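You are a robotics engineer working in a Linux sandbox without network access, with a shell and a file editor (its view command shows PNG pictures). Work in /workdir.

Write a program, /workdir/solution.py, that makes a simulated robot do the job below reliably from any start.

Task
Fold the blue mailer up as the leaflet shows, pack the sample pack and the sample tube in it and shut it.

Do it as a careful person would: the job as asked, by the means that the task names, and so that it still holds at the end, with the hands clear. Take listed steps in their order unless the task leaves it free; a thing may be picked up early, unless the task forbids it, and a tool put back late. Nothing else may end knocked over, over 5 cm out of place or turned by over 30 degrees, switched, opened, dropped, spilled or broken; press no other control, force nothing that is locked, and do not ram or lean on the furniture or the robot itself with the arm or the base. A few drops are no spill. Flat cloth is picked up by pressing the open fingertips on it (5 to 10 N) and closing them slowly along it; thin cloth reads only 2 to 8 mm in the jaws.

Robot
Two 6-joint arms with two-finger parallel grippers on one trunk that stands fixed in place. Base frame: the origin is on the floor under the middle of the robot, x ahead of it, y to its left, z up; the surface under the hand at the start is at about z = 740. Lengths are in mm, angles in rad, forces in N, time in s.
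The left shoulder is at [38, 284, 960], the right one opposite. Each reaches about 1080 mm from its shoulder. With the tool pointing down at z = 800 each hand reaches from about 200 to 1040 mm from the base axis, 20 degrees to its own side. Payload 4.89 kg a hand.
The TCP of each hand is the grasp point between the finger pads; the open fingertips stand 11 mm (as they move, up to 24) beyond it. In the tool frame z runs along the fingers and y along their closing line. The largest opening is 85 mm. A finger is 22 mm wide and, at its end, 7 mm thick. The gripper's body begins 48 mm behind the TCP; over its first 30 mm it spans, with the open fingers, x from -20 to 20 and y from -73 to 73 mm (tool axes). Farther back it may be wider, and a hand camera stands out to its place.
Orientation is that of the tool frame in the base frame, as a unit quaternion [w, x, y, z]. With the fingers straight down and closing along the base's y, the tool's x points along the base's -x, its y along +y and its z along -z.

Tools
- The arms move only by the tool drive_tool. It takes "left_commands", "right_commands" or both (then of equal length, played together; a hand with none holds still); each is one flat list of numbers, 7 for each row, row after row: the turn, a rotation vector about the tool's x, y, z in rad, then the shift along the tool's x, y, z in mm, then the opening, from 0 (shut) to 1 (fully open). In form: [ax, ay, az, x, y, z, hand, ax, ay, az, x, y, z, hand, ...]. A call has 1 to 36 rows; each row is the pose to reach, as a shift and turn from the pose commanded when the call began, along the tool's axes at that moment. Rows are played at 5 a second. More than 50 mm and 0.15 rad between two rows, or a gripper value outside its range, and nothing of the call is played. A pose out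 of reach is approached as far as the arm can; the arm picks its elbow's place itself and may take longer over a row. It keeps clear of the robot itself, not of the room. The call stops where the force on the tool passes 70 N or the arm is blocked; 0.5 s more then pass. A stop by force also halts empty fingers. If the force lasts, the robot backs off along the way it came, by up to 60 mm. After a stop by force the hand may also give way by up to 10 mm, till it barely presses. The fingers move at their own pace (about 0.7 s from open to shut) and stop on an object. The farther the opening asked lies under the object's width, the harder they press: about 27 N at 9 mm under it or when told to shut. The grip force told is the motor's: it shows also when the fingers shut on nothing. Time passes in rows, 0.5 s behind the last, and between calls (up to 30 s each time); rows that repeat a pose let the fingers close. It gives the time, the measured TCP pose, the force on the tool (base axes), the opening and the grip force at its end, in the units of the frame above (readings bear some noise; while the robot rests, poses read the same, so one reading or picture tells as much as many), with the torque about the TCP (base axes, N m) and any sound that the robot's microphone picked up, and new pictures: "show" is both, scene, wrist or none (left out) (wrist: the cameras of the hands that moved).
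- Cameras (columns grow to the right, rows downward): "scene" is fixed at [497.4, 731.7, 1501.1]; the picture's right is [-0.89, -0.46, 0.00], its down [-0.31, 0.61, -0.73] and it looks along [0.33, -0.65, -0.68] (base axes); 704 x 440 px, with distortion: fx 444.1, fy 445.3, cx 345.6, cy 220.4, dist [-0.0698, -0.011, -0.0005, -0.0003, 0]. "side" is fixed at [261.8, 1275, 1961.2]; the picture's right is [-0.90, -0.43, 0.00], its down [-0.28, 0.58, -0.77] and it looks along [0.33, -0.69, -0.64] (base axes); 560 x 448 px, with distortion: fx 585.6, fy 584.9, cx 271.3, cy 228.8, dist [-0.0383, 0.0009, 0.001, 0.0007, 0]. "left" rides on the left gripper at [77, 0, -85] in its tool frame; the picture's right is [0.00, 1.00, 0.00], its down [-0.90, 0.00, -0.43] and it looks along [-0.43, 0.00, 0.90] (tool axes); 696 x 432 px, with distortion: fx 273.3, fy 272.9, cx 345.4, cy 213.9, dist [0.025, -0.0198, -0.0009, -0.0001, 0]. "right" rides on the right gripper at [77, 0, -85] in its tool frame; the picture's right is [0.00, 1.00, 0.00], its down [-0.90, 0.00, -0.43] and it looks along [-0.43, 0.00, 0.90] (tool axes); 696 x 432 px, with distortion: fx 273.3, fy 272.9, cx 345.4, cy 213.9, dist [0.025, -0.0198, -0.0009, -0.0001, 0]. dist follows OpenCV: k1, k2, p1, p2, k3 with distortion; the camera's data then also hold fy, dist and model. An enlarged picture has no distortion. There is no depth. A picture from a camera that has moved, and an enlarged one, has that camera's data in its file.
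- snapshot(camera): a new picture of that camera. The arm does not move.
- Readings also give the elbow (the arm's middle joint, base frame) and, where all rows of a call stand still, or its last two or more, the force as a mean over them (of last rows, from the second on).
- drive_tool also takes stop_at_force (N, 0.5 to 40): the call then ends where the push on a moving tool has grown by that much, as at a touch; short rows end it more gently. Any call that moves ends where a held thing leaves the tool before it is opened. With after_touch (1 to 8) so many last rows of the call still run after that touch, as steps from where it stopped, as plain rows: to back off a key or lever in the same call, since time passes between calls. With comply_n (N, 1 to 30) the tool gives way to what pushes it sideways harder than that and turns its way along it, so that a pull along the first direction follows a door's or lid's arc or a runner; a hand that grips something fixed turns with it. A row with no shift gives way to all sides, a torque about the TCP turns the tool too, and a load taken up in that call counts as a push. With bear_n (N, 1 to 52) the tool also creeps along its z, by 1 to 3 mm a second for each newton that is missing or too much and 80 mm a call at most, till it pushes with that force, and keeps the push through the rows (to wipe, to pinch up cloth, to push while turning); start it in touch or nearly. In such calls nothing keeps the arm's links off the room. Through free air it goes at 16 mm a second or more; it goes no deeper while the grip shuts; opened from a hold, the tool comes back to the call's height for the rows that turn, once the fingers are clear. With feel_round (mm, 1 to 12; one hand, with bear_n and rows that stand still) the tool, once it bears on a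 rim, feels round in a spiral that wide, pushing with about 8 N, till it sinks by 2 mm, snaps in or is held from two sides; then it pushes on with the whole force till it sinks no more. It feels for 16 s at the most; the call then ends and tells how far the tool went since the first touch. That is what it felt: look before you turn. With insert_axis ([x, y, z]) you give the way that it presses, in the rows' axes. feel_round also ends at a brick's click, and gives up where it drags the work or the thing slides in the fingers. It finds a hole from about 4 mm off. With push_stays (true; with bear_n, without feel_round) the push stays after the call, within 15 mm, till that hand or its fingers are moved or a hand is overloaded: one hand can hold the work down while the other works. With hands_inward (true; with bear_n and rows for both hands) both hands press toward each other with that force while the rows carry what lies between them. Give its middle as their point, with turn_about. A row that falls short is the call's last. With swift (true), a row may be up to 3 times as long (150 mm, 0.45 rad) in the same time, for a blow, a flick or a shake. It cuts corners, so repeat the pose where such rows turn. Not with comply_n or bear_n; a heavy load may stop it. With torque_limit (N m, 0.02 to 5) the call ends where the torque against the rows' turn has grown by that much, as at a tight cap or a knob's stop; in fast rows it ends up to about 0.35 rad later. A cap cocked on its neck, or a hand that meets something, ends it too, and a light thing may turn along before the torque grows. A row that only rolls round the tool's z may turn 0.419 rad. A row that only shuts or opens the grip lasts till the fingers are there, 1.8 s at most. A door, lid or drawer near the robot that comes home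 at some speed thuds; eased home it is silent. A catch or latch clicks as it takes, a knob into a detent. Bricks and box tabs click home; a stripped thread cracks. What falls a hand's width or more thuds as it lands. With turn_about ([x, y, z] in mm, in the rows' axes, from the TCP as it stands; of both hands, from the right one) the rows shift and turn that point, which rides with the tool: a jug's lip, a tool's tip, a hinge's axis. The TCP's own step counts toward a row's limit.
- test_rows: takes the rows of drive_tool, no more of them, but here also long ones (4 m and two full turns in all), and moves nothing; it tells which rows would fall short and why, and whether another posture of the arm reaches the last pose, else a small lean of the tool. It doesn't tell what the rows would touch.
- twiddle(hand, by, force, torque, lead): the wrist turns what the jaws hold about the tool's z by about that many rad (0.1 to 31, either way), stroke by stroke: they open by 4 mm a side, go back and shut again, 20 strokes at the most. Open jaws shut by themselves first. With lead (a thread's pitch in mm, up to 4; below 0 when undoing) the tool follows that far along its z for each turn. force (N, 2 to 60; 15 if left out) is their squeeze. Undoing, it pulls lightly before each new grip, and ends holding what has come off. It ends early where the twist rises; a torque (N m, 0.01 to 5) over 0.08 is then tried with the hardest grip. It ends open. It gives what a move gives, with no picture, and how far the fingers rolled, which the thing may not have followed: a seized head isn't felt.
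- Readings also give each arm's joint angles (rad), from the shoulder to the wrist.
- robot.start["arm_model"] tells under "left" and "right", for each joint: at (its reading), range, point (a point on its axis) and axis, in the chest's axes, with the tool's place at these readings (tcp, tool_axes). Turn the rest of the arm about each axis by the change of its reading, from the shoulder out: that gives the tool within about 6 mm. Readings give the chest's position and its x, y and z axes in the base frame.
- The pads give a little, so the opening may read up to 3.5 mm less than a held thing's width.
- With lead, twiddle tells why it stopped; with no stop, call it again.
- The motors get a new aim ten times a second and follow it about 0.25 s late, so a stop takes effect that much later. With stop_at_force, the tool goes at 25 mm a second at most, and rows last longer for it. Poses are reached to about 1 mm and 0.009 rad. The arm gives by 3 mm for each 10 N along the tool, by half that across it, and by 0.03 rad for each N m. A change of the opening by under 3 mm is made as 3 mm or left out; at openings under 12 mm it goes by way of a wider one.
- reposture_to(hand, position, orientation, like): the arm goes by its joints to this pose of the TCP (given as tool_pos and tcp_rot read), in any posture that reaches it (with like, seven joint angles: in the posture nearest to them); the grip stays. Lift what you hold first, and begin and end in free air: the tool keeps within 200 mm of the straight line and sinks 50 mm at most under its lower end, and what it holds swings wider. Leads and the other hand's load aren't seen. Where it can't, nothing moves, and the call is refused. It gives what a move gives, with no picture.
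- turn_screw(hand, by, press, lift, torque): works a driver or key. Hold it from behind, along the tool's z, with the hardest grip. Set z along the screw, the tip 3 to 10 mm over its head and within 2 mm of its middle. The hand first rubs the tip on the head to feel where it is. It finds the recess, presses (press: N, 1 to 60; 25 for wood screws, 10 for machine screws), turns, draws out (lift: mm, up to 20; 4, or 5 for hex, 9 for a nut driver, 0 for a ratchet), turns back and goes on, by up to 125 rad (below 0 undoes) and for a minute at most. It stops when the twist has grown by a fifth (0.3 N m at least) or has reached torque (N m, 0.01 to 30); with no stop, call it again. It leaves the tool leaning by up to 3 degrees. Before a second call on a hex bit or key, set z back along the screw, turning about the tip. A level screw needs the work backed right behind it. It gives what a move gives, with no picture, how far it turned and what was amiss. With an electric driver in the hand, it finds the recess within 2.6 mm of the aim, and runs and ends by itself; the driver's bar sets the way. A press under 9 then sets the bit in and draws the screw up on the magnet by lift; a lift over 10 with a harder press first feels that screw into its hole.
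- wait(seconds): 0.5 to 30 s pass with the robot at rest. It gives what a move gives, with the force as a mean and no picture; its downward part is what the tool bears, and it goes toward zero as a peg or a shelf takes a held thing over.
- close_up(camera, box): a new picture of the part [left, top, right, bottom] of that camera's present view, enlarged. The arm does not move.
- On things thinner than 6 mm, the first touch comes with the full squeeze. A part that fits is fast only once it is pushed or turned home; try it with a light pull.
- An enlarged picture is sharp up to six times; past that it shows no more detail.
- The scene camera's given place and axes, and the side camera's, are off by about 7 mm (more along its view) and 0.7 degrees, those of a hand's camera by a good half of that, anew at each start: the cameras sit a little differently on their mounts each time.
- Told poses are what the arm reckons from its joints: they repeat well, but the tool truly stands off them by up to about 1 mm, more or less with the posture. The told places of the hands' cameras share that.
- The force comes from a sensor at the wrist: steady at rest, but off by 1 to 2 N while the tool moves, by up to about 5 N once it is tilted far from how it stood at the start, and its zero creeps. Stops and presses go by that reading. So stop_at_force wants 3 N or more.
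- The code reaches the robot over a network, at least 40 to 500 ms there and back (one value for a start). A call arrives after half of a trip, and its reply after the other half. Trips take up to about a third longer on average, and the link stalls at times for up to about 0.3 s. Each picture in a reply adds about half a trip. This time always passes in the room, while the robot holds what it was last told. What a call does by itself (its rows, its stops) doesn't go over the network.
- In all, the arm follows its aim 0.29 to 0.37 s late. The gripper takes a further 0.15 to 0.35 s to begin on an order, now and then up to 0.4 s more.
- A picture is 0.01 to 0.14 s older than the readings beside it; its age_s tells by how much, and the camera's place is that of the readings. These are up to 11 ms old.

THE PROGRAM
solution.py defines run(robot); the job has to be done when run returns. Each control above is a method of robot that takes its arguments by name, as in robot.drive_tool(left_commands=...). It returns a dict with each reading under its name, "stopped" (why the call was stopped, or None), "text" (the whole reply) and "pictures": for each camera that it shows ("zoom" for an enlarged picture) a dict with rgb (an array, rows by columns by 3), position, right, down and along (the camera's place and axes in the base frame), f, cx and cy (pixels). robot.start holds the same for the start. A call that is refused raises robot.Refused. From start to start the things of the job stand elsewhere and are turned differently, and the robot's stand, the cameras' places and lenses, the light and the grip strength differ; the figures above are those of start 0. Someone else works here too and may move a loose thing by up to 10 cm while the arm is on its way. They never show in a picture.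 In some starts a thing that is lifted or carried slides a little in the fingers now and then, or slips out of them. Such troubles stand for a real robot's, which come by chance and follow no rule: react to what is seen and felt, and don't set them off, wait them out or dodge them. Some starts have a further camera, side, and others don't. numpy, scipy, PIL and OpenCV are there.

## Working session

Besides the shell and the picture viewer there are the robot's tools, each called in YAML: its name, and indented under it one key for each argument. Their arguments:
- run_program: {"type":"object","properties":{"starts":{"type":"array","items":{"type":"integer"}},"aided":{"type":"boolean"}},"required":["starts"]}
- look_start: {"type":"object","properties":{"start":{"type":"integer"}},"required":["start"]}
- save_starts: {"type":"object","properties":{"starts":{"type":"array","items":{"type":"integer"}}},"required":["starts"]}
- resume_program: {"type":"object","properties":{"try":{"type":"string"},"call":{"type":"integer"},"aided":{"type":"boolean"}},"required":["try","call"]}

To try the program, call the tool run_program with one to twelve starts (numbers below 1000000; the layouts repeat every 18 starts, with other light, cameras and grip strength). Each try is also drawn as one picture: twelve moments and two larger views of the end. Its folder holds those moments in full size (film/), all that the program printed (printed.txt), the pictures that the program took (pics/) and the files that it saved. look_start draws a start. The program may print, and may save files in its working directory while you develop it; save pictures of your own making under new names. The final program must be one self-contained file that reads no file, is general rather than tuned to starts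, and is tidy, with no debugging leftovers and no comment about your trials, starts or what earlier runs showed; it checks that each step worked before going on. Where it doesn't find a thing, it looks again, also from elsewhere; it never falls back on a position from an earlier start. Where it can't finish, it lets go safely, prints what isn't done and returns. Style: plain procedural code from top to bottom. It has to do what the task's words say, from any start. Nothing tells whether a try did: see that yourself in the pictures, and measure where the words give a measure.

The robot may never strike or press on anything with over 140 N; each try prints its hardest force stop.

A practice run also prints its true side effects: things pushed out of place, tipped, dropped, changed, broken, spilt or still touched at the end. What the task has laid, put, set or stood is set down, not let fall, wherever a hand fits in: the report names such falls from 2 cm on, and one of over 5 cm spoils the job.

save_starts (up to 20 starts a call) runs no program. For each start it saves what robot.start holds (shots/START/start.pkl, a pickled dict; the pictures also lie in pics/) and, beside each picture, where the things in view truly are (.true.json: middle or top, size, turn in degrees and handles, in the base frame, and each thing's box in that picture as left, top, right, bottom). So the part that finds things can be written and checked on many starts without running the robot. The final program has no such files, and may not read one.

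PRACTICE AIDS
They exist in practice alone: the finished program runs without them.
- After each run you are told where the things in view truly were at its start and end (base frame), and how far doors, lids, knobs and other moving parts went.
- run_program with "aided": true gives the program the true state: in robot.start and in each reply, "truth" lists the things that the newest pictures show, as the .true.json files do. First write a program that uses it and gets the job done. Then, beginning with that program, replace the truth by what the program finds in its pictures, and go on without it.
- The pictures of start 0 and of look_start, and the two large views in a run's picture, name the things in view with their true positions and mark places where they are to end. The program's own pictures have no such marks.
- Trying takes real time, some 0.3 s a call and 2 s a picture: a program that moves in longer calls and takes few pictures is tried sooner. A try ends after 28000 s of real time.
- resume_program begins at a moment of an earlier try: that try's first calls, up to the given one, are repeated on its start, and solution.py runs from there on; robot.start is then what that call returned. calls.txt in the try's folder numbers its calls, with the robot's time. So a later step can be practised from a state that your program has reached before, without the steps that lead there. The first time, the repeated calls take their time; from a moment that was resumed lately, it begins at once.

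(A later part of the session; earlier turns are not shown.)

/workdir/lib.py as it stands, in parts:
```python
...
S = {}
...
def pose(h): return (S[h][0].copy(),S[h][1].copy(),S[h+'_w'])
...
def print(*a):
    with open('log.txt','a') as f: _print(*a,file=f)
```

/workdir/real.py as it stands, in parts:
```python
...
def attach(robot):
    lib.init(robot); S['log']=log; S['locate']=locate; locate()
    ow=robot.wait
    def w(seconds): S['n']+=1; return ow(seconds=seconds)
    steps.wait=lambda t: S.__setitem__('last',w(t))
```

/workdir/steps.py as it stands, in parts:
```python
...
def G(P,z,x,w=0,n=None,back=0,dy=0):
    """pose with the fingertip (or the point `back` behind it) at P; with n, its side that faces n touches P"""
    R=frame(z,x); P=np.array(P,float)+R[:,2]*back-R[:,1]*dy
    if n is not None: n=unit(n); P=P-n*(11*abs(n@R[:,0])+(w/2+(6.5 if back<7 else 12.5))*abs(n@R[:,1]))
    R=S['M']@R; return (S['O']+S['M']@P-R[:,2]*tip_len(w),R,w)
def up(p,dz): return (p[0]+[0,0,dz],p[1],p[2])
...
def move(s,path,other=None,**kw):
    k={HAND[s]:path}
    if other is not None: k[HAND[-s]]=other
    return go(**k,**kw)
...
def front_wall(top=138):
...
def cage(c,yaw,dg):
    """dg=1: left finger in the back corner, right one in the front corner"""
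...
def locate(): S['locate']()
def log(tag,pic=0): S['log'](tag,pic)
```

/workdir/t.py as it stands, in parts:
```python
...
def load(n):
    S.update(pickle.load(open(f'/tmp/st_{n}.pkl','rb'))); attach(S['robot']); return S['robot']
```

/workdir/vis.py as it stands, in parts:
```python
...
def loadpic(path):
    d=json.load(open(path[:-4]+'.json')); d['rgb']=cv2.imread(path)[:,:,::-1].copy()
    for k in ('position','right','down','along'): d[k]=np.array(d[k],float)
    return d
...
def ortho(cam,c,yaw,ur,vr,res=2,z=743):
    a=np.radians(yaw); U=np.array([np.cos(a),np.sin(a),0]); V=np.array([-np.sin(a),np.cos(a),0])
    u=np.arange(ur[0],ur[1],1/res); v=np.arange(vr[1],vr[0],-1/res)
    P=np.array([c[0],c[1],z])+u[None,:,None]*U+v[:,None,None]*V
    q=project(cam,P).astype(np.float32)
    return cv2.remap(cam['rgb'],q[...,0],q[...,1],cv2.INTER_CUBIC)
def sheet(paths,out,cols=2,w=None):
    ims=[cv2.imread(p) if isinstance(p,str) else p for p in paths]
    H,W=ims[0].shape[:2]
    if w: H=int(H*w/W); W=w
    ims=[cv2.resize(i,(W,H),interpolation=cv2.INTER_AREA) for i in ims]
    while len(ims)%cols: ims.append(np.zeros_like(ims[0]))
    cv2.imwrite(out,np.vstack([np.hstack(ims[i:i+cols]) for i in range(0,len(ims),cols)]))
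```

resume_program:
  try: "016_start16"
  call: 79
  aided: true

```text
start 16: the program crashed; ended at 207 s after 6 calls; force stops 0; side effects: sm box right front ear is still touched; sm box right back ear is still touched; sm box left side is still touched; sm box left inner is still touched; picture: runs/017_start16/film.png
truly, at the start (base frame, mm): blue mailer middle [704.0, 94.0, 741.0], turned -87.0 degrees; sample pack middle [906.0, 374.0, 749.0], turned 177.0 degrees; blue mailer inside top [708.0, 94.0, 743.0], turned -87.0 degrees; sample tube middle [719.0, -324.0, 748.0], turned -150.0 degrees; blue mailer left inner wall middle [691.0, 298.0, 741.0], turned to 0.0 degrees (shut 90.0, open 0.0); blue mailer left wall top middle [694.0, 263.0, 741.0], turned to 0.0 degrees (shut 90.0, open 0.0); blue mailer left outer wall middle [696.0, 229.0, 741.0], turned to 0.0 degrees (shut 90.0, open 0.0); blue mailer right inner wall middle [716.0, -110.0, 741.0], turned to 0.0 degrees (shut 90.0, open 0.0); blue mailer right front ear middle [620.0, -39.0, 741.0], turned to -0.0 degrees (shut 90.0, open 0.0); blue mailer left front ear middle [605.0, 215.0, 741.0], turned to -0.0 degrees (shut 90.0, open 0.0); blue mailer right wall top middle [714.0, -76.0, 741.0], turned to 0.0 degrees (shut 90.0, open 0.0); blue mailer left back ear middle [788.0, 227.0, 741.0], turned to 0.0 degrees (shut 90.0, open 0.0); blue mailer right outer wall middle [712.0, -41.0, 741.0], turned to 0.0 degrees (shut 90.0, open 0.0); blue mailer left lid wing middle [882.0, 220.0, 741.0], turned to 0.0 degrees (shut 90.0, open 0.0); blue mailer right back ear middle [803.0, -28.0, 741.0], turned to 0.0 degrees (shut 90.0, open 0.0); blue mailer front wall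 middle [611.0, 88.0, 741.0], turned to 0.0 degrees (shut 90.0, open 0.0)
truly, at the end (base frame, mm): blue mailer middle [613.0, -1.0, 741.0], turned -89.0 degrees; sample pack middle [906.0, 374.0, 749.0], turned 177.0 degrees; blue mailer inside top [617.0, -1.0, 743.0], turned -89.0 degrees; sample tube middle [719.0, -324.0, 748.0], turned -150.0 degrees; blue mailer left inner wall middle [610.0, 96.0, 777.0], turned to 119.1 degrees (shut 90.0, open 0.0); blue mailer left outer wall middle [610.0, 102.0, 773.0], turned to 90.4 degrees (shut 90.0, open 0.0); blue mailer left front ear middle [577.0, 98.0, 771.0], turned to 89.9 degrees (shut 90.0, open 0.0); blue mailer left wall top middle [610.0, 99.0, 806.0], turned to 60.5 degrees (shut 90.0, open 0.0); blue mailer left back ear middle [649.0, 100.0, 775.0], turned to 90.0 degrees (shut 90.0, open 0.0); blue mailer right front ear middle [581.0, -110.0, 771.0], turned to 72.2 degrees (shut 90.0, open 0.0); blue mailer right back ear middle [653.0, -101.0, 775.0], turned to 87.4 degrees (shut 90.0, open 0.0); blue mailer right outer wall middle [616.0, -136.0, 742.0], turned to 0.8 degrees (shut 90.0, open 0.0); blue mailer right lid wing middle [692.0, -114.0, 864.0], turned to 0.0 degrees (shut 90.0, open 0.0); blue mailer right wall top middle [617.0, -170.0, 742.0], turned to -0.0 degrees (shut 90.0, open 0.0); blue mailer front wall middle [552.0, -2.0, 773.0], turned to 91.4 degrees (shut 90.0, open 0.0); blue mailer left lid wing middle [687.0, 116.0, 864.0], turned to 0.0 degrees (shut 90.0, open 0.0)
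truly, parts that move: blue mailer left inner wall turns from 90 (shut) to 0 (open) degrees: 0 at the start, -0.3 to 130 on the way, 119.1 at the end; blue mailer left wall top turns from 90 (shut) to 0 (open) degrees: 0 at the start, 0 to 60.5 on the way, 60.5 at the end; blue mailer left outer wall turns from 90 (shut) to 0 (open) degrees: 0 at the start, 0 to 90.4 on the way, 90.4 at the end; blue mailer right inner wall turns from 90 (shut) to 0 (open) degrees: 0 at the start, 0 to 0 on the way, 0 at the end; blue mailer right front ear turns from 90 (shut) to 0 (open) degrees: -0 at the start, -0 to 158.3 on the way, 72.2 at the end; blue mailer left front ear turns from 90 (shut) to 0 (open) degrees: -0 at the start, -0 to 157.2 on the way, 89.9 at the end; blue mailer right wall top turns from 90 (shut) to 0 (open) degrees: 0 at the start, 0 to 0 on the way, -0 at the end; blue mailer left back ear turns from 90 (shut) to 0 (open) degrees: 0 at the start, 0 to 154.2 on the way, 90 at the end
Traceback (most recent call last):
  File "solution.py", line 10, in run
    lib.zoom('scene',(-100,0,40),60)
    ~~~~~~~~^^^^^^^^^^^^^^^^^^^^^^^^
  File "/workdir/lib.py", line 95, in zoom
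    c=S['robot'].start['pictures'][cam] if 'cams' not in S else S['cams'][cam]
      ~~~~~~~~~~~~~~~~~~~~~~~~~~~~^^^^^
KeyError: 'scene'
```

```bash
cd /workdir; cat runs/017_start16/log.txt | cut -c1-200; cat >> real.py <<'E'
def zoom(P,half=60,cam='scene'):
    if cam not in S.setdefault('cams',{}):
        S['cams'][cam]=S['robot'].snapshot(camera=cam)['pictures'][cam]; S['n']+=1
    return lib.zoom(cam,P,half)
E
cat > solution.py <<'E'
import sys
sys.path.insert(0,'/workdir')
import real
from steps import *
def run(robot):
    real.attach(robot); S['left_w']=0.
    log('start',1); locate()
    real.zoom((-100,0,40),70)
    q=pose('right')
    move(1,[up(q,10),up(q,90),G((40,-60,160),(-.6,.3,-.7),(0,-1,0),0),G((-99,-45,85),(-.6,.4,-.7),(0,-1,0),0,n=(0,0,-1)),G((-99,-45,72),(-.6,.4,-.7),(0,-1,0),0,n=(0,0,-1))]); log('above',1)
    for i in range(6):
        move(1,up(pose('right'),-2.5)); log(f'press {i}')
    real.zoom((-100,0,40),70)
    move(1,up(pose('right'),40)); log('off')
    q=pose('left'); move(-1,[(q[0],q[1],30)]*2); log('open',1)
E
```

```text
[1] 201.5 start: ([613.0, 0.0], -89.0, 0) liw=121 low=90 lfe=90 lwt=58 lbe=90 rfe=72 rbe=88 fw=91 | lF=[-3, 0, 0] w=9 rF=[1, 1, 6] w=60 e=0
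[2] 202.7 drag 0: ([613.0, -1.0], -89.0, 0)  | lF=[-3, -1, 2] w=9 rF=[1, 0, 6] w=60 e=1
[3] 203.7 drag 1: ([613.0, -1.0], -89.0, 0)  | lF=[-2, -2, 9] w=9 rF=[1, 1, 6] w=60 e=4
[4] 204.7 drag 2: ([613.0, -1.0], -89.0, 0)  | lF=[-5, -4, 14] w=9 rF=[1, 1, 6] w=60 e=6
[5] 205.6 drag 3: ([613.0, -1.0], -89.0, 0) lwt=60 | lF=[-3, -4, 18] w=9 rF=[0, 1, 5] w=60 e=9
[6] 206.6 drag 4: ([613.0, -1.0], -89.0, 0) liw=119 | lF=[-4, -4, 22] w=9 rF=[0, 1, 6] w=60 e=10
```

resume_program:
  try: "016_start16"
  call: 79
  aided: true

```text
start 16: the program ran to its end; ended at 217 s after 15 calls; force stops 0; side effects: sm box left side is still touched; sm box left inner is still touched; picture: runs/018_start16/film.png
truly, at the start (base frame, mm): blue mailer middle [704.0, 94.0, 741.0], turned -87.0 degrees; sample pack middle [906.0, 374.0, 749.0], turned 177.0 degrees; blue mailer inside top [708.0, 94.0, 743.0], turned -87.0 degrees; sample tube middle [719.0, -324.0, 748.0], turned -150.0 degrees; blue mailer left inner wall middle [691.0, 298.0, 741.0], turned to 0.0 degrees (shut 90.0, open 0.0); blue mailer left wall top middle [694.0, 263.0, 741.0], turned to 0.0 degrees (shut 90.0, open 0.0); blue mailer left outer wall middle [696.0, 229.0, 741.0], turned to 0.0 degrees (shut 90.0, open 0.0); blue mailer right inner wall middle [716.0, -110.0, 741.0], turned to 0.0 degrees (shut 90.0, open 0.0); blue mailer right front ear middle [620.0, -39.0, 741.0], turned to -0.0 degrees (shut 90.0, open 0.0); blue mailer left front ear middle [605.0, 215.0, 741.0], turned to -0.0 degrees (shut 90.0, open 0.0); blue mailer right wall top middle [714.0, -76.0, 741.0], turned to 0.0 degrees (shut 90.0, open 0.0); blue mailer left back ear middle [788.0, 227.0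, 741.0], turned to 0.0 degrees (shut 90.0, open 0.0); blue mailer right outer wall middle [712.0, -41.0, 741.0], turned to 0.0 degrees (shut 90.0, open 0.0); blue mailer left lid wing middle [882.0, 220.0, 741.0], turned to 0.0 degrees (shut 90.0, open 0.0); blue mailer right back ear middle [803.0, -28.0, 741.0], turned to 0.0 degrees (shut 90.0, open 0.0); blue mailer front wall middle [611.0, 88.0, 741.0], turned to 0.0 degrees (shut 90.0, open 0.0)
truly, at the end (base frame, mm): blue mailer middle [612.0, 9.0, 741.0], turned -90.0 degrees; sample pack middle [906.0, 374.0, 749.0], turned 177.0 degrees; blue mailer inside top [616.0, 9.0, 743.0], turned -90.0 degrees; blue mailer left inner wall middle [611.0, 95.0, 781.0], turned to 108.6 degrees (shut 90.0, open 0.0); blue mailer left outer wall middle [611.0, 113.0, 773.0], turned to 89.0 degrees (shut 90.0, open 0.0); blue mailer left wall top middle [611.0, 111.0, 807.0], turned to 47.3 degrees (shut 90.0, open 0.0); blue mailer left front ear middle [573.0, 109.0, 775.0], turned to 89.4 degrees (shut 90.0, open 0.0); blue mailer left back ear middle [649.0, 109.0, 775.0], turned to 89.4 degrees (shut 90.0, open 0.0); blue mailer front wall middle [546.0, 9.0, 772.0], turned to 82.2 degrees (shut 90.0, open 0.0); blue mailer back wall middle [677.0, 9.0, 773.0], turned to 82.2 degrees (shut 90.0, open 0.0); blue mailer left lid wing middle [689.0, 125.0, 864.0], turned to 0.0 degrees (shut 90.0, open 0.0); blue mailer lid middle [690.0, 9.0, 863.0], turned to 0.1 degrees (shut 90.0, open 0.0); blue mailer tuck flap middle [701.0, 10.0, 950.0], turned to 0.0 degrees (shut 90.0, open 0.0); blue mailer right back ear middle [651.0, -92.0, 775.0], turned to 87.7 degrees (shut 90.0, open 0.0); blue mailer right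 front ear middle [573.0, -99.0, 775.0], turned to 73.7 degrees (shut 90.0, open 0.0); blue mailer right outer wall middle [612.0, -126.0, 742.0], turned to 0.0 degrees (shut 90.0, open 0.0)
truly, parts that move: blue mailer left inner wall turns from 90 (shut) to 0 (open) degrees: 0 at the start, 0 to 121.2 on the way, 108.6 at the end; blue mailer left wall top turns from 90 (shut) to 0 (open) degrees: 0 at the start, 0 to 60.7 on the way, 47.3 at the end; blue mailer left outer wall turns from 90 (shut) to 0 (open) degrees: 0 at the start, 0 to 90.4 on the way, 89 at the end; blue mailer right inner wall turns from 90 (shut) to 0 (open) degrees: 0 at the start, 0 to 0 on the way, 0 at the end; blue mailer right front ear turns from 90 (shut) to 0 (open) degrees: -0 at the start, -0 to 73.7 on the way, 73.7 at the end; blue mailer left front ear turns from 90 (shut) to 0 (open) degrees: -0 at the start, -0 to 89.9 on the way, 89.4 at the end; blue mailer right wall top turns from 90 (shut) to 0 (open) degrees: 0 at the start, 0 to 0 on the way, -0 at the end; blue mailer left back ear turns from 90 (shut) to 0 (open) degrees: 0 at the start, 0 to 90 on the way, 89.4 at the end
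```

```bash
cd /workdir; cat runs/018_start16/log.txt | cut -c1-200; ls runs/018_start16/pics
```

```text
[1] 201.5 start: ([613.0, 0.0], -89.0, 0) liw=121 low=90 lfe=90 lwt=58 rfe=72 rbe=88 fw=91 bw=83 | lF=[-3, 0, 0] w=9 rF=[1, 1, 6] w=60 e=0
[5] 207.3 above: ([610.0, 0.0], -89.0, 1) lbe=90 rfe=74 | lF=[-5, -5, 0] w=9 rF=[4, 5, 4] w=0 e=2
[6] 208.5 press 0: ([610.0, -1.0], -89.0, 1)  | lF=[-4, -5, 0] w=9 rF=[3, 5, 5] w=0 e=2
[7] 209.5 press 1: ([610.0, -1.0], -89.0, 1)  | lF=[-4, -6, 0] w=9 rF=[3, 5, 6] w=0 e=2
[8] 210.4 press 2: ([610.0, -1.0], -89.0, 1)  | lF=[-4, -6, 0] w=9 rF=[3, 5, 10] w=0 e=3
[9] 211.4 press 3: ([610.0, -1.0], -89.0, 1)  | lF=[-4, -6, 0] w=9 rF=[4, 4, 13] w=0 e=4
[10] 212.4 press 4: ([610.0, -1.0], -90.0, 1) liw=119 lwt=60 | lF=[-4, -6, 0] w=9 rF=[4, 4, 17] w=0 e=6
[11] 213.4 press 5: ([610.0, -1.0], -90.0, 1)  | lF=[-5, -7, 0] w=9 rF=[6, 4, 22] w=0 e=8
[13] 214.6 off: ([611.0, -1.0], -89.0, 1)  | lF=[-3, -1, 0] w=9 rF=[2, 1, -2] w=0 e=4
[15] 216.3 open: ([612.0, 9.0], -90.0, 0) liw=109 lwt=47 fw=82 | lF=[-2, -2, 0] w=30 rF=[3, 1, -1] w=0 e=3
108_scene.json
108_scene.png
109_scene.json
109_scene.png
110_zoom.json
110_zoom.png
112_scene.json
112_scene.png
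119_zoom.json
119_zoom.png
122_scene.json
122_scene.png
```

```bash
cd /workdir; python -c "
from vis import *
sheet(['runs/018_start16/pics/110_zoom.png','runs/018_start16/pics/119_zoom.png'],'/tmp/a.png',2,700)"
```

```text
(no output)
```

View /tmp/a.png

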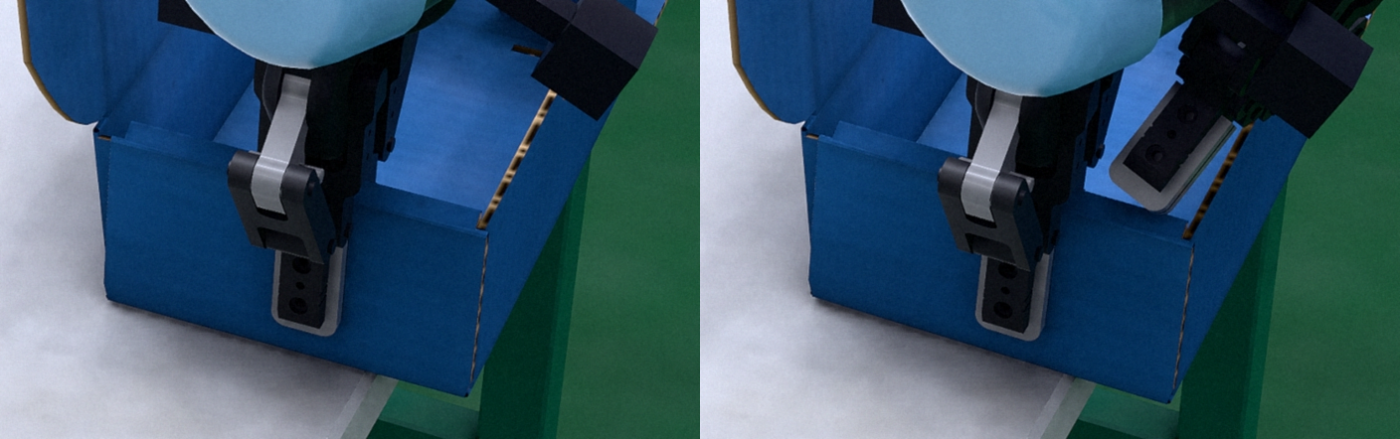

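```bash
cd /workdir; for r in runs/00*; do echo $r $(ls $r/pics | grep png | tr '\n' ' ' | cut -c1-300); done
```

```text
runs/002_start17 000_left.png 000_right.png 000_scene.png 000_side.png 001_zoom.png 002_zoom.png 003_zoom.png 004_zoom.png 005_zoom.png
runs/003_start16 000_left.png 000_right.png 000_scene.png 000_side.png 001_left.png 001_right.png 001_scene.png 002_left.png 003_left.png 004_zoom.png 005_zoom.png 006_zoom.png 007_zoom.png 008_zoom.png 009_zoom.png 010_left.png 012_zoom.png 013_zoom.png
runs/004_start16 000_left.png 000_right.png 000_scene.png 000_side.png 023_zoom.png 033_zoom.png 035_zoom.png
runs/005_start16 000_left.png 000_right.png 000_scene.png 000_side.png 001_scene.png 007_left.png 035_zoom.png
runs/006_start16 000_left.png 000_right.png 000_scene.png 000_side.png 001_scene.png 007_left.png 035_zoom.png
runs/007_start16 000_left.png 000_right.png 000_scene.png 000_side.png 005_scene.png
runs/008_start16 000_left.png 000_right.png 000_scene.png 000_side.png 005_scene.png
runs/009_start16 000_left.png 000_right.png 000_scene.png 000_side.png 005_scene.png
```

```bash
cd /workdir; python -c "
from vis import *
import glob
ps=['runs/003_start16/pics/%s.png'%n for n in ('003_left','004_zoom','005_zoom','006_zoom','007_zoom','008_zoom','009_zoom','010_left','012_zoom')]
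sheet(ps,'/tmp/a.png',3,460)
c=loadpic(ps[0]); print(c['position'],c['along'])
c=loadpic(ps[7]); print(c['position'],c['along'])
"
```

```text
[642.1 145.6 985. ] [ 0.0803 -0.001  -0.9968]
[ 778.   146.2 1029.7] [ 8.200e-02 -8.000e-04 -9.967e-01]
```

View /tmp/a.png

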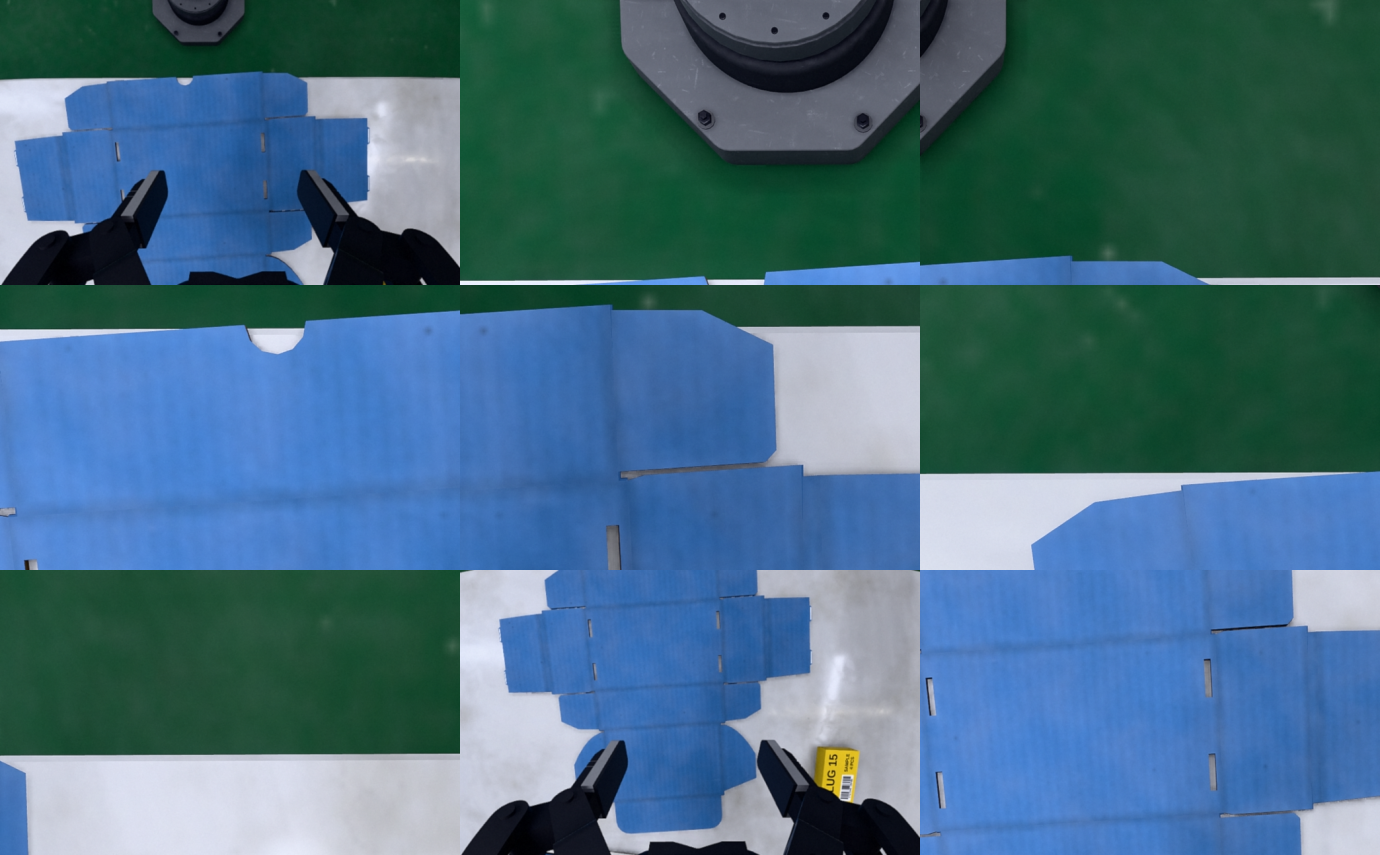

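```bash
cd /workdir; python -c "
from vis import *
for n in ('012_zoom','013_zoom','007_zoom'):
    c=loadpic('runs/003_start16/pics/%s.png'%n); print(n,c['position'])
    o=ortho(c,(704,94),-86.7,(-250,250),(-60,60),res=10).astype(float)
    for v in (-32,32):
        row=o[int((60-v-6)*10):int((60-v+6)*10)].mean(0); b=row[:,2]-row[:,0]; m=(b>np.median(b[b>40])/2).astype(int); e=np.nonzero(np.diff(m))[0]/10-250; print(v,np.round(e,1))
c=loadpic('runs/003_start16/pics/012_zoom.png')
a=ortho(c,(704,94),-86.7,(-115,-80),(-70,70),res=6); b=ortho(c,(704,94),-86.7,(80,180),(-70,70),res=6)
cv2.imwrite('/tmp/a.png',np.hstack([a,b])[:,:,::-1])
"
```

```text
012_zoom [ 777.9  146.2 1029.8]
-32 [-219.6 -102.   -97.1   93.4   97.9  103.6]
32 [-219.  -102.4  -97.6   92.9   97.4  110.4]
013_zoom [ 777.9  146.2 1029.8]
-32 []
32 [-219.8 -102.3  -97.5   93.    97.5  111.2]
007_zoom [642.2 145.4 984.9]
-32 [-213.2 -102.6  -97.5  -52.8]
32 []
numpy/_core/fromnumeric.py:3860: RuntimeWarning: Mean of empty slice.
  return _methods._mean(a, axis=axis, dtype=dtype,
numpy/_core/_methods.py:144: RuntimeWarning: invalid value encountered in scalar divide
  ret = ret.dtype.type(ret / rcount)
```

View /tmp/a.png

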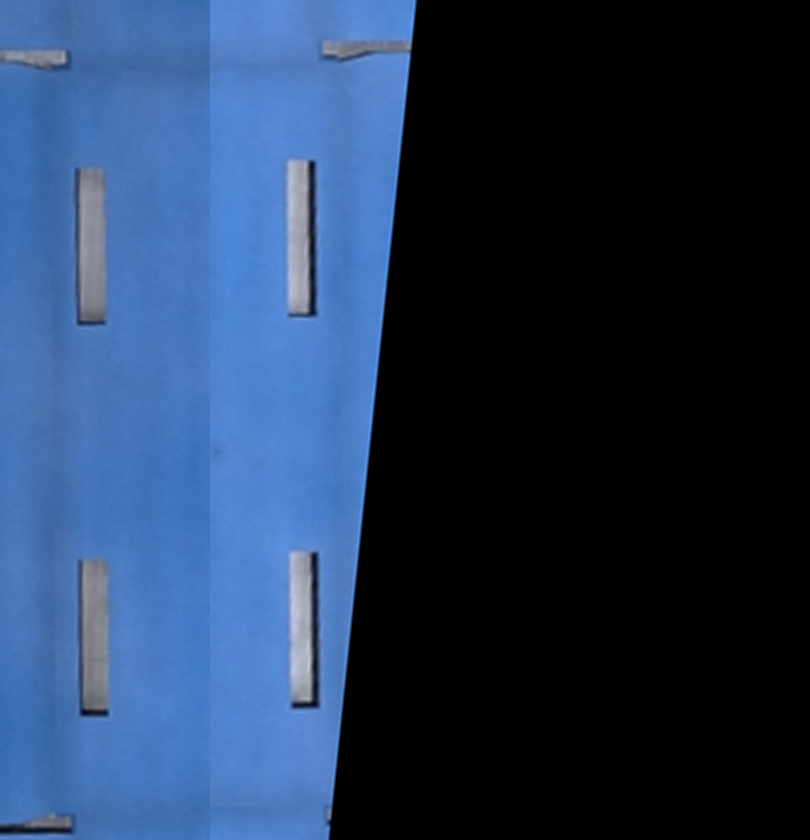

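```bash
cd /workdir
python - <<'E'
import json,glob
for s in range(18):
    T={}
    for f in glob.glob(f'shots/{s}/pics/*.true.json'):
        for t in json.load(open(f))['things']: T[t['name']]=t
    g=lambda n:(T[n]['centre'][:2],T[n]['yaw']) if n in T else None
    print(s,g('blue mailer'),g('sample pack'),g('sample tube'),[ (n,t.get('centre'),t.get('size')) for n,t in T.items() if 'mailer' not in n and 'sample' not in n], T['blue mailer']['size'] if 'blue mailer' in T else '')
E
cat > solution.py <<'E'
import sys
sys.path.insert(0,'/workdir')
import real
from steps import *
def run(robot):
    real.attach(robot); log('start',1); locate()
    cage((655,0),-90,1); log('c',1); locate()
    front_wall(134); log('end',1)
E
```

```text
0 ([823.0, 76.0], 140.0) ([708.0, 411.0], 123.0) ([944.0, -314.0], 65.0) [] [206.0, 123.0, 3.0]
1 ([729.0, 58.0], -114.0) ([698.0, 376.0], 166.0) ([756.0, -350.0], -64.0) [] [206.0, 123.0, 3.0]
2 ([760.0, 2.0], -63.0) ([717.0, 403.0], 158.0) ([766.0, -338.0], -49.0) [] [206.0, 123.0, 3.0]
3 ([759.0, 23.0], -63.0) ([705.0, 383.0], -156.0) ([782.0, -297.0], 141.0) [] [206.0, 123.0, 3.0]
4 ([820.0, 30.0], 32.0) ([808.0, 428.0], -172.0) ([747.0, -313.0], -56.0) [] [206.0, 123.0, 3.0]
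5 ([718.0, -52.0], -96.0) ([843.0, 305.0], -1.0) ([859.0, -289.0], 163.0) [] [206.0, 123.0, 3.0]
6 ([702.0, 147.0], -75.0) ([741.0, 554.0], 171.0) ([762.0, -258.0], 56.0) [] [206.0, 123.0, 3.0]
7 ([750.0, -47.0], -61.0) ([866.0, 358.0], -140.0) ([890.0, -383.0], 91.0) [] [206.0, 123.0, 3.0]
8 ([746.0, -67.0], -55.0) ([794.0, 280.0], 130.0) ([814.0, -353.0], -37.0) [] [206.0, 123.0, 3.0]
9 ([726.0, 102.0], -64.0) ([744.0, 337.0], 90.0) ([740.0, -263.0], 1.0) [] [206.0, 123.0, 3.0]
10 ([721.0, 0.0], -73.0) ([896.0, 341.0], -80.0) ([814.0, -311.0], 15.0) [] [206.0, 123.0, 3.0]
11 ([717.0, -78.0], -83.0) ([826.0, 311.0], 167.0) ([782.0, -349.0], -178.0) [] [206.0, 123.0, 3.0]
12 ([758.0, -5.0], -115.0) ([780.0, 306.0], 178.0) ([969.0, -342.0], 23.0) [] [206.0, 123.0, 3.0]
13 ([762.0, 68.0], -54.0) ([739.0, 453.0], 16.0) ([777.0, -278.0], -114.0) [] [206.0, 123.0, 3.0]
14 ([769.0, 3.0], -131.0) ([897.0, 361.0], 41.0) ([747.0, -311.0], 110.0) [] [206.0, 123.0, 3.0]
15 ([710.0, 154.0], -101.0) ([914.0, 525.0], 30.0) ([782.0, -155.0], 119.0) [] [206.0, 123.0, 3.0]
16 ([704.0, 94.0], -87.0) ([906.0, 374.0], 177.0) ([719.0, -324.0], -150.0) [] [206.0, 123.0, 3.0]
17 ([713.0, -33.0], -95.0) ([739.0, 266.0], -25.0) ([945.0, -298.0], -164.0) [] [206.0, 123.0, 3.0]
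```

run_program:
  starts: [34,5,10,1]
  aided: true

```text
start 34: the program ran to its end; ended at 32 s after 13 calls; force stops 0; side effects: sm box is still touched; picture: runs/019_start34/film.png
truly, at the start (base frame, mm): blue mailer middle [704.0, 94.0, 741.0], turned -87.0 degrees; sample pack middle [906.0, 374.0, 749.0], turned 177.0 degrees; blue mailer inside top [708.0, 94.0, 743.0], turned -87.0 degrees; sample tube middle [719.0, -324.0, 748.0], turned -150.0 degrees; blue mailer left front ear middle [605.0, 215.0, 741.0], turned to -0.0 degrees (shut 90.0, open 0.0); blue mailer left inner wall middle [691.0, 298.0, 741.0], turned to 0.0 degrees (shut 90.0, open 0.0); blue mailer right front ear middle [620.0, -39.0, 741.0], turned to -0.0 degrees (shut 90.0, open 0.0); blue mailer left wall top middle [694.0, 263.0, 741.0], turned to 0.0 degrees (shut 90.0, open 0.0); blue mailer left outer wall middle [696.0, 229.0, 741.0], turned to 0.0 degrees (shut 90.0, open 0.0); blue mailer right inner wall middle [716.0, -110.0, 741.0], turned to 0.0 degrees (shut 90.0, open 0.0); blue mailer right wall top middle [714.0, -76.0, 741.0], turned to 0.0 degrees (shut 90.0, open 0.0); blue mailer right outer wall middle [712.0, -41.0, 741.0], turned to 0.0 degrees (shut 90.0, open 0.0); blue mailer front wall middle [611.0, 88.0, 741.0], turned to 0.0 degrees (shut 90.0, open 0.0); blue mailer left back ear middle [788.0, 227.0, 741.0], turned to 0.0 degrees (shut 90.0, open 0.0); blue mailer right back ear middle [803.0, -28.0, 741.0], turned to 0.0 degrees (shut 90.0, open 0.0); blue mailer back wall middle [797.0, 99.0, 741.0], turned to -0.0 degrees (shut 90.0, open 0.0)
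truly, at the end (base frame, mm): blue mailer middle [662.0, 1.0, 741.0], turned -89.0 degrees; sample pack middle [906.0, 374.0, 749.0], turned 177.0 degrees; blue mailer inside top [666.0, 1.0, 743.0], turned -89.0 degrees; sample tube middle [719.0, -324.0, 748.0], turned -150.0 degrees; blue mailer back wall middle [755.0, 3.0, 741.0], turned to 0.0 degrees (shut 90.0, open 0.0); blue mailer front wall middle [592.0, -1.0, 772.0], turned to 75.6 degrees (shut 90.0, open 0.0); blue mailer right outer wall middle [664.0, -134.0, 742.0], turned to 0.2 degrees (shut 90.0, open 0.0); blue mailer left front ear middle [590.0, 127.0, 771.0], turned to 0.0 degrees (shut 90.0, open 0.0); blue mailer right back ear middle [756.0, -125.0, 742.0], turned to 0.1 degrees (shut 90.0, open 0.0); blue mailer right front ear middle [595.0, -128.0, 771.0], turned to 0.2 degrees (shut 90.0, open 0.0); blue mailer left outer wall middle [659.0, 136.0, 742.0], turned to 0.3 degrees (shut 90.0, open 0.0); blue mailer right wall top middle [665.0, -169.0, 742.0], turned to 0.0 degrees (shut 90.0, open 0.0); blue mailer left back ear middle [751.0, 130.0, 742.0], turned to 0.1 degrees (shut 90.0, open 0.0); blue mailer lid middle [846.0, 5.0, 741.0], turned to -0.0 degrees (shut 90.0, open 0.0); blue mailer left wall top middle [658.0, 171.0, 742.0], turned to 0.0 degrees (shut 90.0, open 0.0); blue mailer right inner wall middle [666.0, -203.0, 742.0], turned to 0.0 degrees (shut 90.0, open 0.0)
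truly, parts that move: blue mailer left front ear turns from 90 (shut) to 0 (open) degrees: -0 at the start, -0 to -0 on the way, 0 at the end; blue mailer left inner wall turns from 90 (shut) to 0 (open) degrees: 0 at the start, 0 to 0 on the way, 0 at the end; blue mailer right front ear turns from 90 (shut) to 0 (open) degrees: -0 at the start, -0 to 0.2 on the way, 0.2 at the end; blue mailer left wall top turns from 90 (shut) to 0 (open) degrees: 0 at the start, 0 to 0 on the way, 0 at the end; blue mailer left outer wall turns from 90 (shut) to 0 (open) degrees: 0 at the start, 0 to 0.3 on the way, 0.3 at the end; blue mailer right inner wall turns from 90 (shut) to 0 (open) degrees: 0 at the start, 0 to 0 on the way, 0 at the end; blue mailer right wall top turns from 90 (shut) to 0 (open) degrees: 0 at the start, 0 to 0 on the way, 0 at the end; blue mailer right outer wall turns from 90 (shut) to 0 (open) degrees: 0 at the start, 0 to 0.2 on the way, 0.2 at the end

start 5: the program ran to its end; ended at 34 s after 13 calls; force stops 0; side effects: sm box is still touched; picture: runs/019_start5/film.png
truly, at the start (base frame, mm): blue mailer middle [718.0, -52.0, 741.0], turned -96.0 degrees; sample pack middle [843.0, 305.0, 749.0], turned -1.0 degrees; blue mailer inside top [722.0, -52.0, 743.0], turned -96.0 degrees; sample tube middle [859.0, -289.0, 748.0], turned 163.0 degrees
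truly, at the end (base frame, mm): blue mailer middle [660.0, 0.0, 741.0], turned -89.0 degrees; sample pack middle [843.0, 305.0, 749.0], turned -1.0 degrees; blue mailer inside top [664.0, 0.0, 743.0], turned -89.0 degrees; sample tube middle [859.0, -289.0, 748.0], turned 163.0 degrees; blue mailer back wall middle [754.0, 1.0, 742.0], turned to 0.0 degrees (shut 90.0, open 0.0); blue mailer front wall middle [591.0, -1.0, 772.0], turned to 75.8 degrees (shut 90.0, open 0.0); blue mailer right outer wall middle [662.0, -135.0, 742.0], turned to 0.3 degrees (shut 90.0, open 0.0); blue mailer left front ear middle [590.0, 127.0, 771.0], turned to 0.0 degrees (shut 90.0, open 0.0); blue mailer right back ear middle [754.0, -126.0, 742.0], turned to 0.0 degrees (shut 90.0, open 0.0); blue mailer right front ear middle [593.0, -128.0, 771.0], turned to 0.0 degrees (shut 90.0, open 0.0); blue mailer left outer wall middle [659.0, 135.0, 742.0], turned to 0.3 degrees (shut 90.0, open 0.0); blue mailer right wall top middle [662.0, -170.0, 742.0], turned to 0.0 degrees (shut 90.0, open 0.0); blue mailer left back ear middle [751.0, 128.0, 742.0], turned to 0.0 degrees (shut 90.0, open 0.0); blue mailer lid middle [845.0, 2.0, 742.0], turned to -0.0 degrees (shut 90.0, open 0.0); blue mailer left wall top middle [659.0, 170.0, 742.0], turned to 0.0 degrees (shut 90.0, open 0.0); blue mailer right inner wall middle [663.0, -204.0, 742.0], turned to 0.0 degrees (shut 90.0, open 0.0)
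truly, parts that move: blue mailer left back ear turns from 90 (shut) to 0 (open) degrees: 0 at the start, 0 to 0 on the way, 0 at the end; blue mailer right front ear turns from 90 (shut) to 0 (open) degrees: -0 at the start, -0 to -0 on the way, 0 at the end; blue mailer right wall top turns from 90 (shut) to 0 (open) degrees: 0 at the start, 0 to 0 on the way, 0 at the end; blue mailer left wall top turns from 90 (shut) to 0 (open) degrees: 0 at the start, 0 to 0 on the way, 0 at the end; blue mailer right inner wall turns from 90 (shut) to 0 (open) degrees: 0 at the start, 0 to 0 on the way, 0 at the end; blue mailer left inner wall turns from 90 (shut) to 0 (open) degrees: 0 at the start, 0 to 0 on the way, 0 at the end; blue mailer right outer wall turns from 90 (shut) to 0 (open) degrees: 0 at the start, 0 to 0.3 on the way, 0.3 at the end; blue mailer left outer wall turns from 90 (shut) to 0 (open) degrees: 0 at the start, 0 to 0.3 on the way, 0.3 at the end

start 10: the program ran to its end; ended at 32 s after 13 calls; force stops 0; side effects: sm box is still touched; picture: runs/019_start10/film.png
truly, at the start (base frame, mm): blue mailer middle [721.0, 0.0, 741.0], turned -73.0 degrees; sample pack middle [896.0, 341.0, 749.0], turned -80.0 degrees; blue mailer inside top [725.0, 1.0, 743.0], turned -73.0 degrees; sample tube middle [814.0, -311.0, 748.0], turned 15.0 degrees; blue mailer left inner wall middle [661.0, 195.0, 741.0], turned to 0.0 degrees (shut 90.0, open 0.0); blue mailer left wall top middle [671.0, 162.0, 741.0], turned to 0.0 degrees (shut 90.0, open 0.0); blue mailer left outer wall middle [681.0, 129.0, 741.0], turned to 0.0 degrees (shut 90.0, open 0.0); blue mailer left front ear middle [596.0, 94.0, 741.0], turned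 to -0.0 degrees (shut 90.0, open 0.0); blue mailer left back ear middle [771.0, 149.0, 741.0], turned to 0.0 degrees (shut 90.0, open 0.0); blue mailer front wall middle [633.0, -28.0, 741.0], turned to 0.0 degrees (shut 90.0, open 0.0); blue mailer left lid wing middle [864.0, 165.0, 741.0], turned to 0.0 degrees (shut 90.0, open 0.0); blue mailer right front ear middle [672.0, -149.0, 741.0], turned to -0.0 degrees (shut 90.0, open 0.0); blue mailer back wall middle [810.0, 28.0, 741.0], turned to -0.0 degrees (shut 90.0, open 0.0); blue mailer right inner wall middle [782.0, -195.0, 741.0], turned to 0.0 degrees (shut 90.0, open 0.0); blue mailer right wall top middle [772.0, -162.0, 741.0], turned to 0.0 degrees (shut 90.0, open 0.0); blue mailer right outer wall middle [761.0, -129.0, 741.0], turned to 0.0 degrees (shut 90.0, open 0.0)
truly, at the end (base frame, mm): blue mailer middle [662.0, 1.0, 741.0], turned -89.0 degrees; sample pack middle [896.0, 341.0, 749.0], turned -80.0 degrees; blue mailer inside top [666.0, 1.0, 743.0], turned -89.0 degrees; sample tube middle [814.0, -311.0, 748.0], turned 15.0 degrees; blue mailer back wall middle [755.0, 3.0, 742.0], turned to 0.0 degrees (shut 90.0, open 0.0); blue mailer front wall middle [593.0, -1.0, 772.0], turned to 76.1 degrees (shut 90.0, open 0.0); blue mailer right outer wall middle [665.0, -134.0, 742.0], turned to 0.0 degrees (shut 90.0, open 0.0); blue mailer left front ear middle [590.0, 127.0, 771.0], turned to 0.0 degrees (shut 90.0, open 0.0); blue mailer right back ear middle [757.0, -124.0, 742.0], turned to 0.0 degrees (shut 90.0, open 0.0); blue mailer right front ear middle [597.0, -128.0, 771.0], turned to 0.4 degrees (shut 90.0, open 0.0); blue mailer left outer wall middle [659.0, 136.0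, 742.0], turned to 0.3 degrees (shut 90.0, open 0.0); blue mailer right wall top middle [666.0, -169.0, 742.0], turned to -0.0 degrees (shut 90.0, open 0.0); blue mailer left back ear middle [751.0, 130.0, 742.0], turned to 0.1 degrees (shut 90.0, open 0.0); blue mailer lid middle [846.0, 5.0, 742.0], turned to -0.0 degrees (shut 90.0, open 0.0); blue mailer left wall top middle [658.0, 171.0, 742.0], turned to 0.0 degrees (shut 90.0, open 0.0); blue mailer right inner wall middle [667.0, -203.0, 742.0], turned to 0.0 degrees (shut 90.0, open 0.0)
truly, parts that move: blue mailer left inner wall turns from 90 (shut) to 0 (open) degrees: 0 at the start, 0 to 0 on the way, 0 at the end; blue mailer left wall top turns from 90 (shut) to 0 (open) degrees: 0 at the start, 0 to 0 on the way, 0 at the end; blue mailer left outer wall turns from 90 (shut) to 0 (open) degrees: 0 at the start, 0 to 0.3 on the way, 0.3 at the end; blue mailer left front ear turns from 90 (shut) to 0 (open) degrees: -0 at the start, -0 to -0 on the way, 0 at the end; blue mailer left back ear turns from 90 (shut) to 0 (open) degrees: 0 at the start, 0 to 0.2 on the way, 0.1 at the end; blue mailer front wall turns from 90 (shut) to 0 (open) degrees: 0 at the start, 0 to 129.8 on the way, 76.1 at the end; blue mailer left lid wing turns from 90 (shut) to 0 (open) degrees: 0 at the start, 0 to 0 on the way, 0 at the end; blue mailer right front ear turns from 90 (shut) to 0 (open) degrees: -0 at the start, -0 to 0.6 on the way, 0.4 at the end

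start 1: the program ran to its end; ended at 35 s after 13 calls; force stops 0; side effects: sm box is still touched; picture: runs/019_start1/film.png
truly, at the start (base frame, mm): blue mailer middle [729.0, 58.0, 741.0], turned -114.0 degrees; sample pack middle [698.0, 376.0, 749.0], turned 166.0 degrees; blue mailer inside top [733.0, 57.0, 743.0], turned -114.0 degrees; sample tube middle [756.0, -350.0, 748.0], turned -64.0 degrees; blue mailer right inner wall middle [646.0, -128.0, 741.0], turned to 0.0 degrees (shut 90.0, open 0.0); blue mailer right wall top middle [660.0, -97.0, 741.0], turned to 0.0 degrees (shut 90.0, open 0.0); blue mailer right outer wall middle [674.0, -65.0, 741.0], turned to 0.0 degrees (shut 90.0, open 0.0); blue mailer left front ear middle [697.0, 212.0, 741.0], turned to -0.0 degrees (shut 90.0, open 0.0); blue mailer right back ear middle [761.0, -95.0, 741.0], turned to 0.0 degrees (shut 90.0, open 0.0); blue mailer right front ear middle [593.0, -21.0, 741.0], turned to -0.0 degrees (shut 90.0, open 0.0); blue mailer right lid wing middle [852.0, -122.0, 741.0], turned to 0.0 degrees (shut 90.0, open 0.0); blue mailer left inner wall middle [812.0, 245.0, 741.0], turned to 0.0 degrees (shut 90.0, open 0.0); blue mailer left wall top middle [798.0, 213.0, 741.0], turned to 0.0 degrees (shut 90.0, open 0.0); blue mailer left outer wall middle [784.0, 182.0, 741.0], turned to 0.0 degrees (shut 90.0, open 0.0); blue mailer front wall middle [644.0, 96.0, 741.0], turned to 0.0 degrees (shut 90.0, open 0.0); blue mailer back wall middle [814.0, 20.0, 741.0], turned to -0.0 degrees (shut 90.0, open 0.0)
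truly, at the end (base frame, mm): blue mailer middle [658.0, 3.0, 741.0], turned -90.0 degrees; sample pack middle [698.0, 376.0, 749.0], turned 166.0 degrees; blue mailer inside top [662.0, 3.0, 743.0], turned -90.0 degrees; sample tube middle [756.0, -350.0, 748.0], turned -64.0 degrees; blue mailer back wall middle [751.0, 3.0, 742.0], turned to 0.0 degrees (shut 90.0, open 0.0); blue mailer front wall middle [589.0, 3.0, 772.0], turned to 76.1 degrees (shut 90.0, open 0.0); blue mailer right outer wall middle [658.0, -132.0, 742.0], turned to 0.3 degrees (shut 90.0, open 0.0); blue mailer left front ear middle [589.0, 130.0, 771.0], turned to -0.0 degrees (shut 90.0, open 0.0); blue mailer right back ear middle [749.0, -125.0, 742.0], turned to 0.0 degrees (shut 90.0, open 0.0); blue mailer right front ear middle [589.0, -124.0, 771.0], turned to 0.0 degrees (shut 90.0, open 0.0); blue mailer left outer wall middle [658.0, 138.0, 742.0], turned to 0.3 degrees (shut 90.0, open 0.0); blue mailer right wall top middle [658.0, -167.0, 742.0], turned to 0.0 degrees (shut 90.0, open 0.0); blue mailer left back ear middle [750.0, 130.0, 742.0], turned to 0.0 degrees (shut 90.0, open 0.0); blue mailer lid middle [842.0, 3.0, 742.0], turned to -0.0 degrees (shut 90.0, open 0.0); blue mailer left wall top middle [658.0, 173.0, 742.0], turned to 0.0 degrees (shut 90.0, open 0.0); blue mailer right inner wall middle [658.0, -201.0, 742.0], turned to 0.0 degrees (shut 90.0, open 0.0)
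truly, parts that move: blue mailer right inner wall turns from 90 (shut) to 0 (open) degrees: 0 at the start, 0 to 0 on the way, 0 at the end; blue mailer right wall top turns from 90 (shut) to 0 (open) degrees: 0 at the start, 0 to 0 on the way, 0 at the end; blue mailer right outer wall turns from 90 (shut) to 0 (open) degrees: 0 at the start, 0 to 0.3 on the way, 0.3 at the end; blue mailer left front ear turns from 90 (shut) to 0 (open) degrees: -0 at the start, -0 to -0 on the way, -0 at the end; blue mailer right back ear turns from 90 (shut) to 0 (open) degrees: 0 at the start, 0 to 0 on the way, 0 at the end; blue mailer right front ear turns from 90 (shut) to 0 (open) degrees: -0 at the start, -0 to -0 on the way, 0 at the end; blue mailer right lid wing turns from 90 (shut) to 0 (open) degrees: 0 at the start, 0 to 0 on the way, 0 at the end; blue mailer left inner wall turns from 90 (shut) to 0 (open) degrees: 0 at the start, 0 to 0 on the way, 0 at the end
```

```bash
cd /workdir; for r in $(ls -d runs/* | tail -4); do echo $r; cat $r/log.txt | cut -c1-200; done
```

```text
runs/019_start1
[1] 0.0 start: ([729.0, 58.0], -114.0, 0)  | lF=[0, 0, 0] w=85 rF=[0, 0, 0] w=85 e=0
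[3] 7.0 caged: ([729.0, 58.0], -114.0, 0)  | lF=[0, 0, -1] w=0 rF=[0, 0, 0] w=0 e=0
[5] 12.9 moved: ([657.0, 2.0], -90.0, 0)  | lF=[0, -1, 0] w=0 rF=[0, 0, 0] w=0 e=1
[6] 12.9 c: ([657.0, 2.0], -90.0, 0)  | lF=[0, -1, 0] w=0 rF=[0, 0, 0] w=0 e=1
[8] 20.7 front hold: ([657.0, 2.0], -90.0, 0)  | lF=[-2, 3, 1] w=0 rF=[1, -3, 14] w=71 e=6
[10] 24.2 front over: ([658.0, 3.0], -90.0, 0) fw=130 | lF=[-1, -2, 1] w=0 rF=[0, -1, 13] w=71 e=6
[12] 34.3 front free: ([658.0, 3.0], -90.0, 0) fw=76 | lF=[-2, 3, 1] w=0 rF=[0, 0, 12] w=71 e=6
[13] 34.3 end: ([658.0, 3.0], -90.0, 0)  | lF=[-2, 3, 1] w=0 rF=[0, 0, 12] w=71 e=6
runs/019_start10
[1] 0.0 start: ([721.0, 0.0], -73.0, 0)  | lF=[0, 0, 0] w=85 rF=[0, 0, 0] w=85 e=0
[3] 6.6 caged: ([721.0, 0.0], -73.0, 0)  | lF=[-1, 0, 0] w=0 rF=[0, 0, 0] w=0 e=1
[5] 10.7 moved: ([661.0, 0.0], -88.0, 0)  | lF=[-1, -1, 0] w=0 rF=[0, -1, 0] w=0 e=1
[6] 10.7 c: ([661.0, 0.0], -88.0, 0)  | lF=[-1, -1, 0] w=0 rF=[0, -1, 0] w=0 e=1
[8] 18.4 front hold: ([661.0, 0.0], -88.0, 0)  | lF=[-2, -1, 2] w=0 rF=[1, -3, 13] w=72 e=6
[10] 21.9 front over: ([662.0, 1.0], -89.0, 0) fw=130 | lF=[0, -6, 2] w=0 rF=[0, 0, 13] w=72 e=6
[12] 31.8 front free: ([662.0, 1.0], -89.0, 0) fw=76 | lF=[-2, -2, 1] w=0 rF=[0, -1, 13] w=72 e=6
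[13] 31.8 end: ([662.0, 1.0], -89.0, 0)  | lF=[-2, -2, 1] w=0 rF=[0, -1, 13] w=72 e=6
runs/019_start34
[1] 0.0 start: ([704.0, 94.0], -87.0, 0)  | lF=[0, 0, 0] w=85 rF=[0, 0, 0] w=85 e=0
[3] 6.3 caged: ([704.0, 94.0], -87.0, 0)  | lF=[-1, 0, 0] w=0 rF=[0, -1, 0] w=0 e=1
[5] 10.3 moved: ([660.0, 0.0], -88.0, 0)  | lF=[-1, 0, -1] w=0 rF=[0, 0, 0] w=0 e=1
[6] 10.3 c: ([660.0, 0.0], -88.0, 0)  | lF=[-1, 0, -1] w=0 rF=[0, 0, 0] w=0 e=1
[8] 17.9 front hold: ([660.0, 0.0], -88.0, 0)  | lF=[0, 1, 2] w=0 rF=[1, -3, 13] w=73 e=6
[10] 21.3 front over: ([662.0, 1.0], -89.0, 0) fw=129 | lF=[0, -2, 3] w=0 rF=[0, -1, 13] w=72 e=6
[12] 31.1 front free: ([662.0, 1.0], -89.0, 0) fw=76 | lF=[-1, 1, 1] w=0 rF=[0, -1, 12] w=72 e=6
[13] 31.1 end: ([662.0, 1.0], -89.0, 0)  | lF=[-1, 1, 1] w=0 rF=[0, -1, 12] w=72 e=6
runs/019_start5
[1] 0.0 start: ([718.0, -52.0], -96.0, 0)  | lF=[0, 0, 0] w=85 rF=[0, 0, 0] w=85 e=0
[3] 7.5 caged: ([718.0, -52.0], -96.0, 0)  | lF=[0, 0, 0] w=0 rF=[1, 0, 0] w=0 e=0
[5] 11.8 moved: ([659.0, -1.0], -89.0, 0)  | lF=[0, 0, 0] w=0 rF=[0, 1, 0] w=0 e=1
[6] 11.8 c: ([659.0, -1.0], -89.0, 0)  | lF=[0, 0, 0] w=0 rF=[0, 1, 0] w=0 e=1
[8] 19.8 front hold: ([659.0, -1.0], -89.0, 0)  | lF=[-2, -1, 0] w=0 rF=[0, -3, 14] w=73 e=6
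[10] 23.4 front over: ([660.0, 0.0], -89.0, 0) fw=129 | lF=[0, -2, 2] w=0 rF=[-1, 2, 12] w=72 e=6
[12] 33.7 front free: ([660.0, 0.0], -89.0, 0) fw=76 | lF=[-2, 0, 0] w=0 rF=[0, 2, 11] w=72 e=6
[13] 33.7 end: ([660.0, 0.0], -89.0, 0)  | lF=[-2, 0, 0] w=0 rF=[0, 2, 11] w=72 e=6
```

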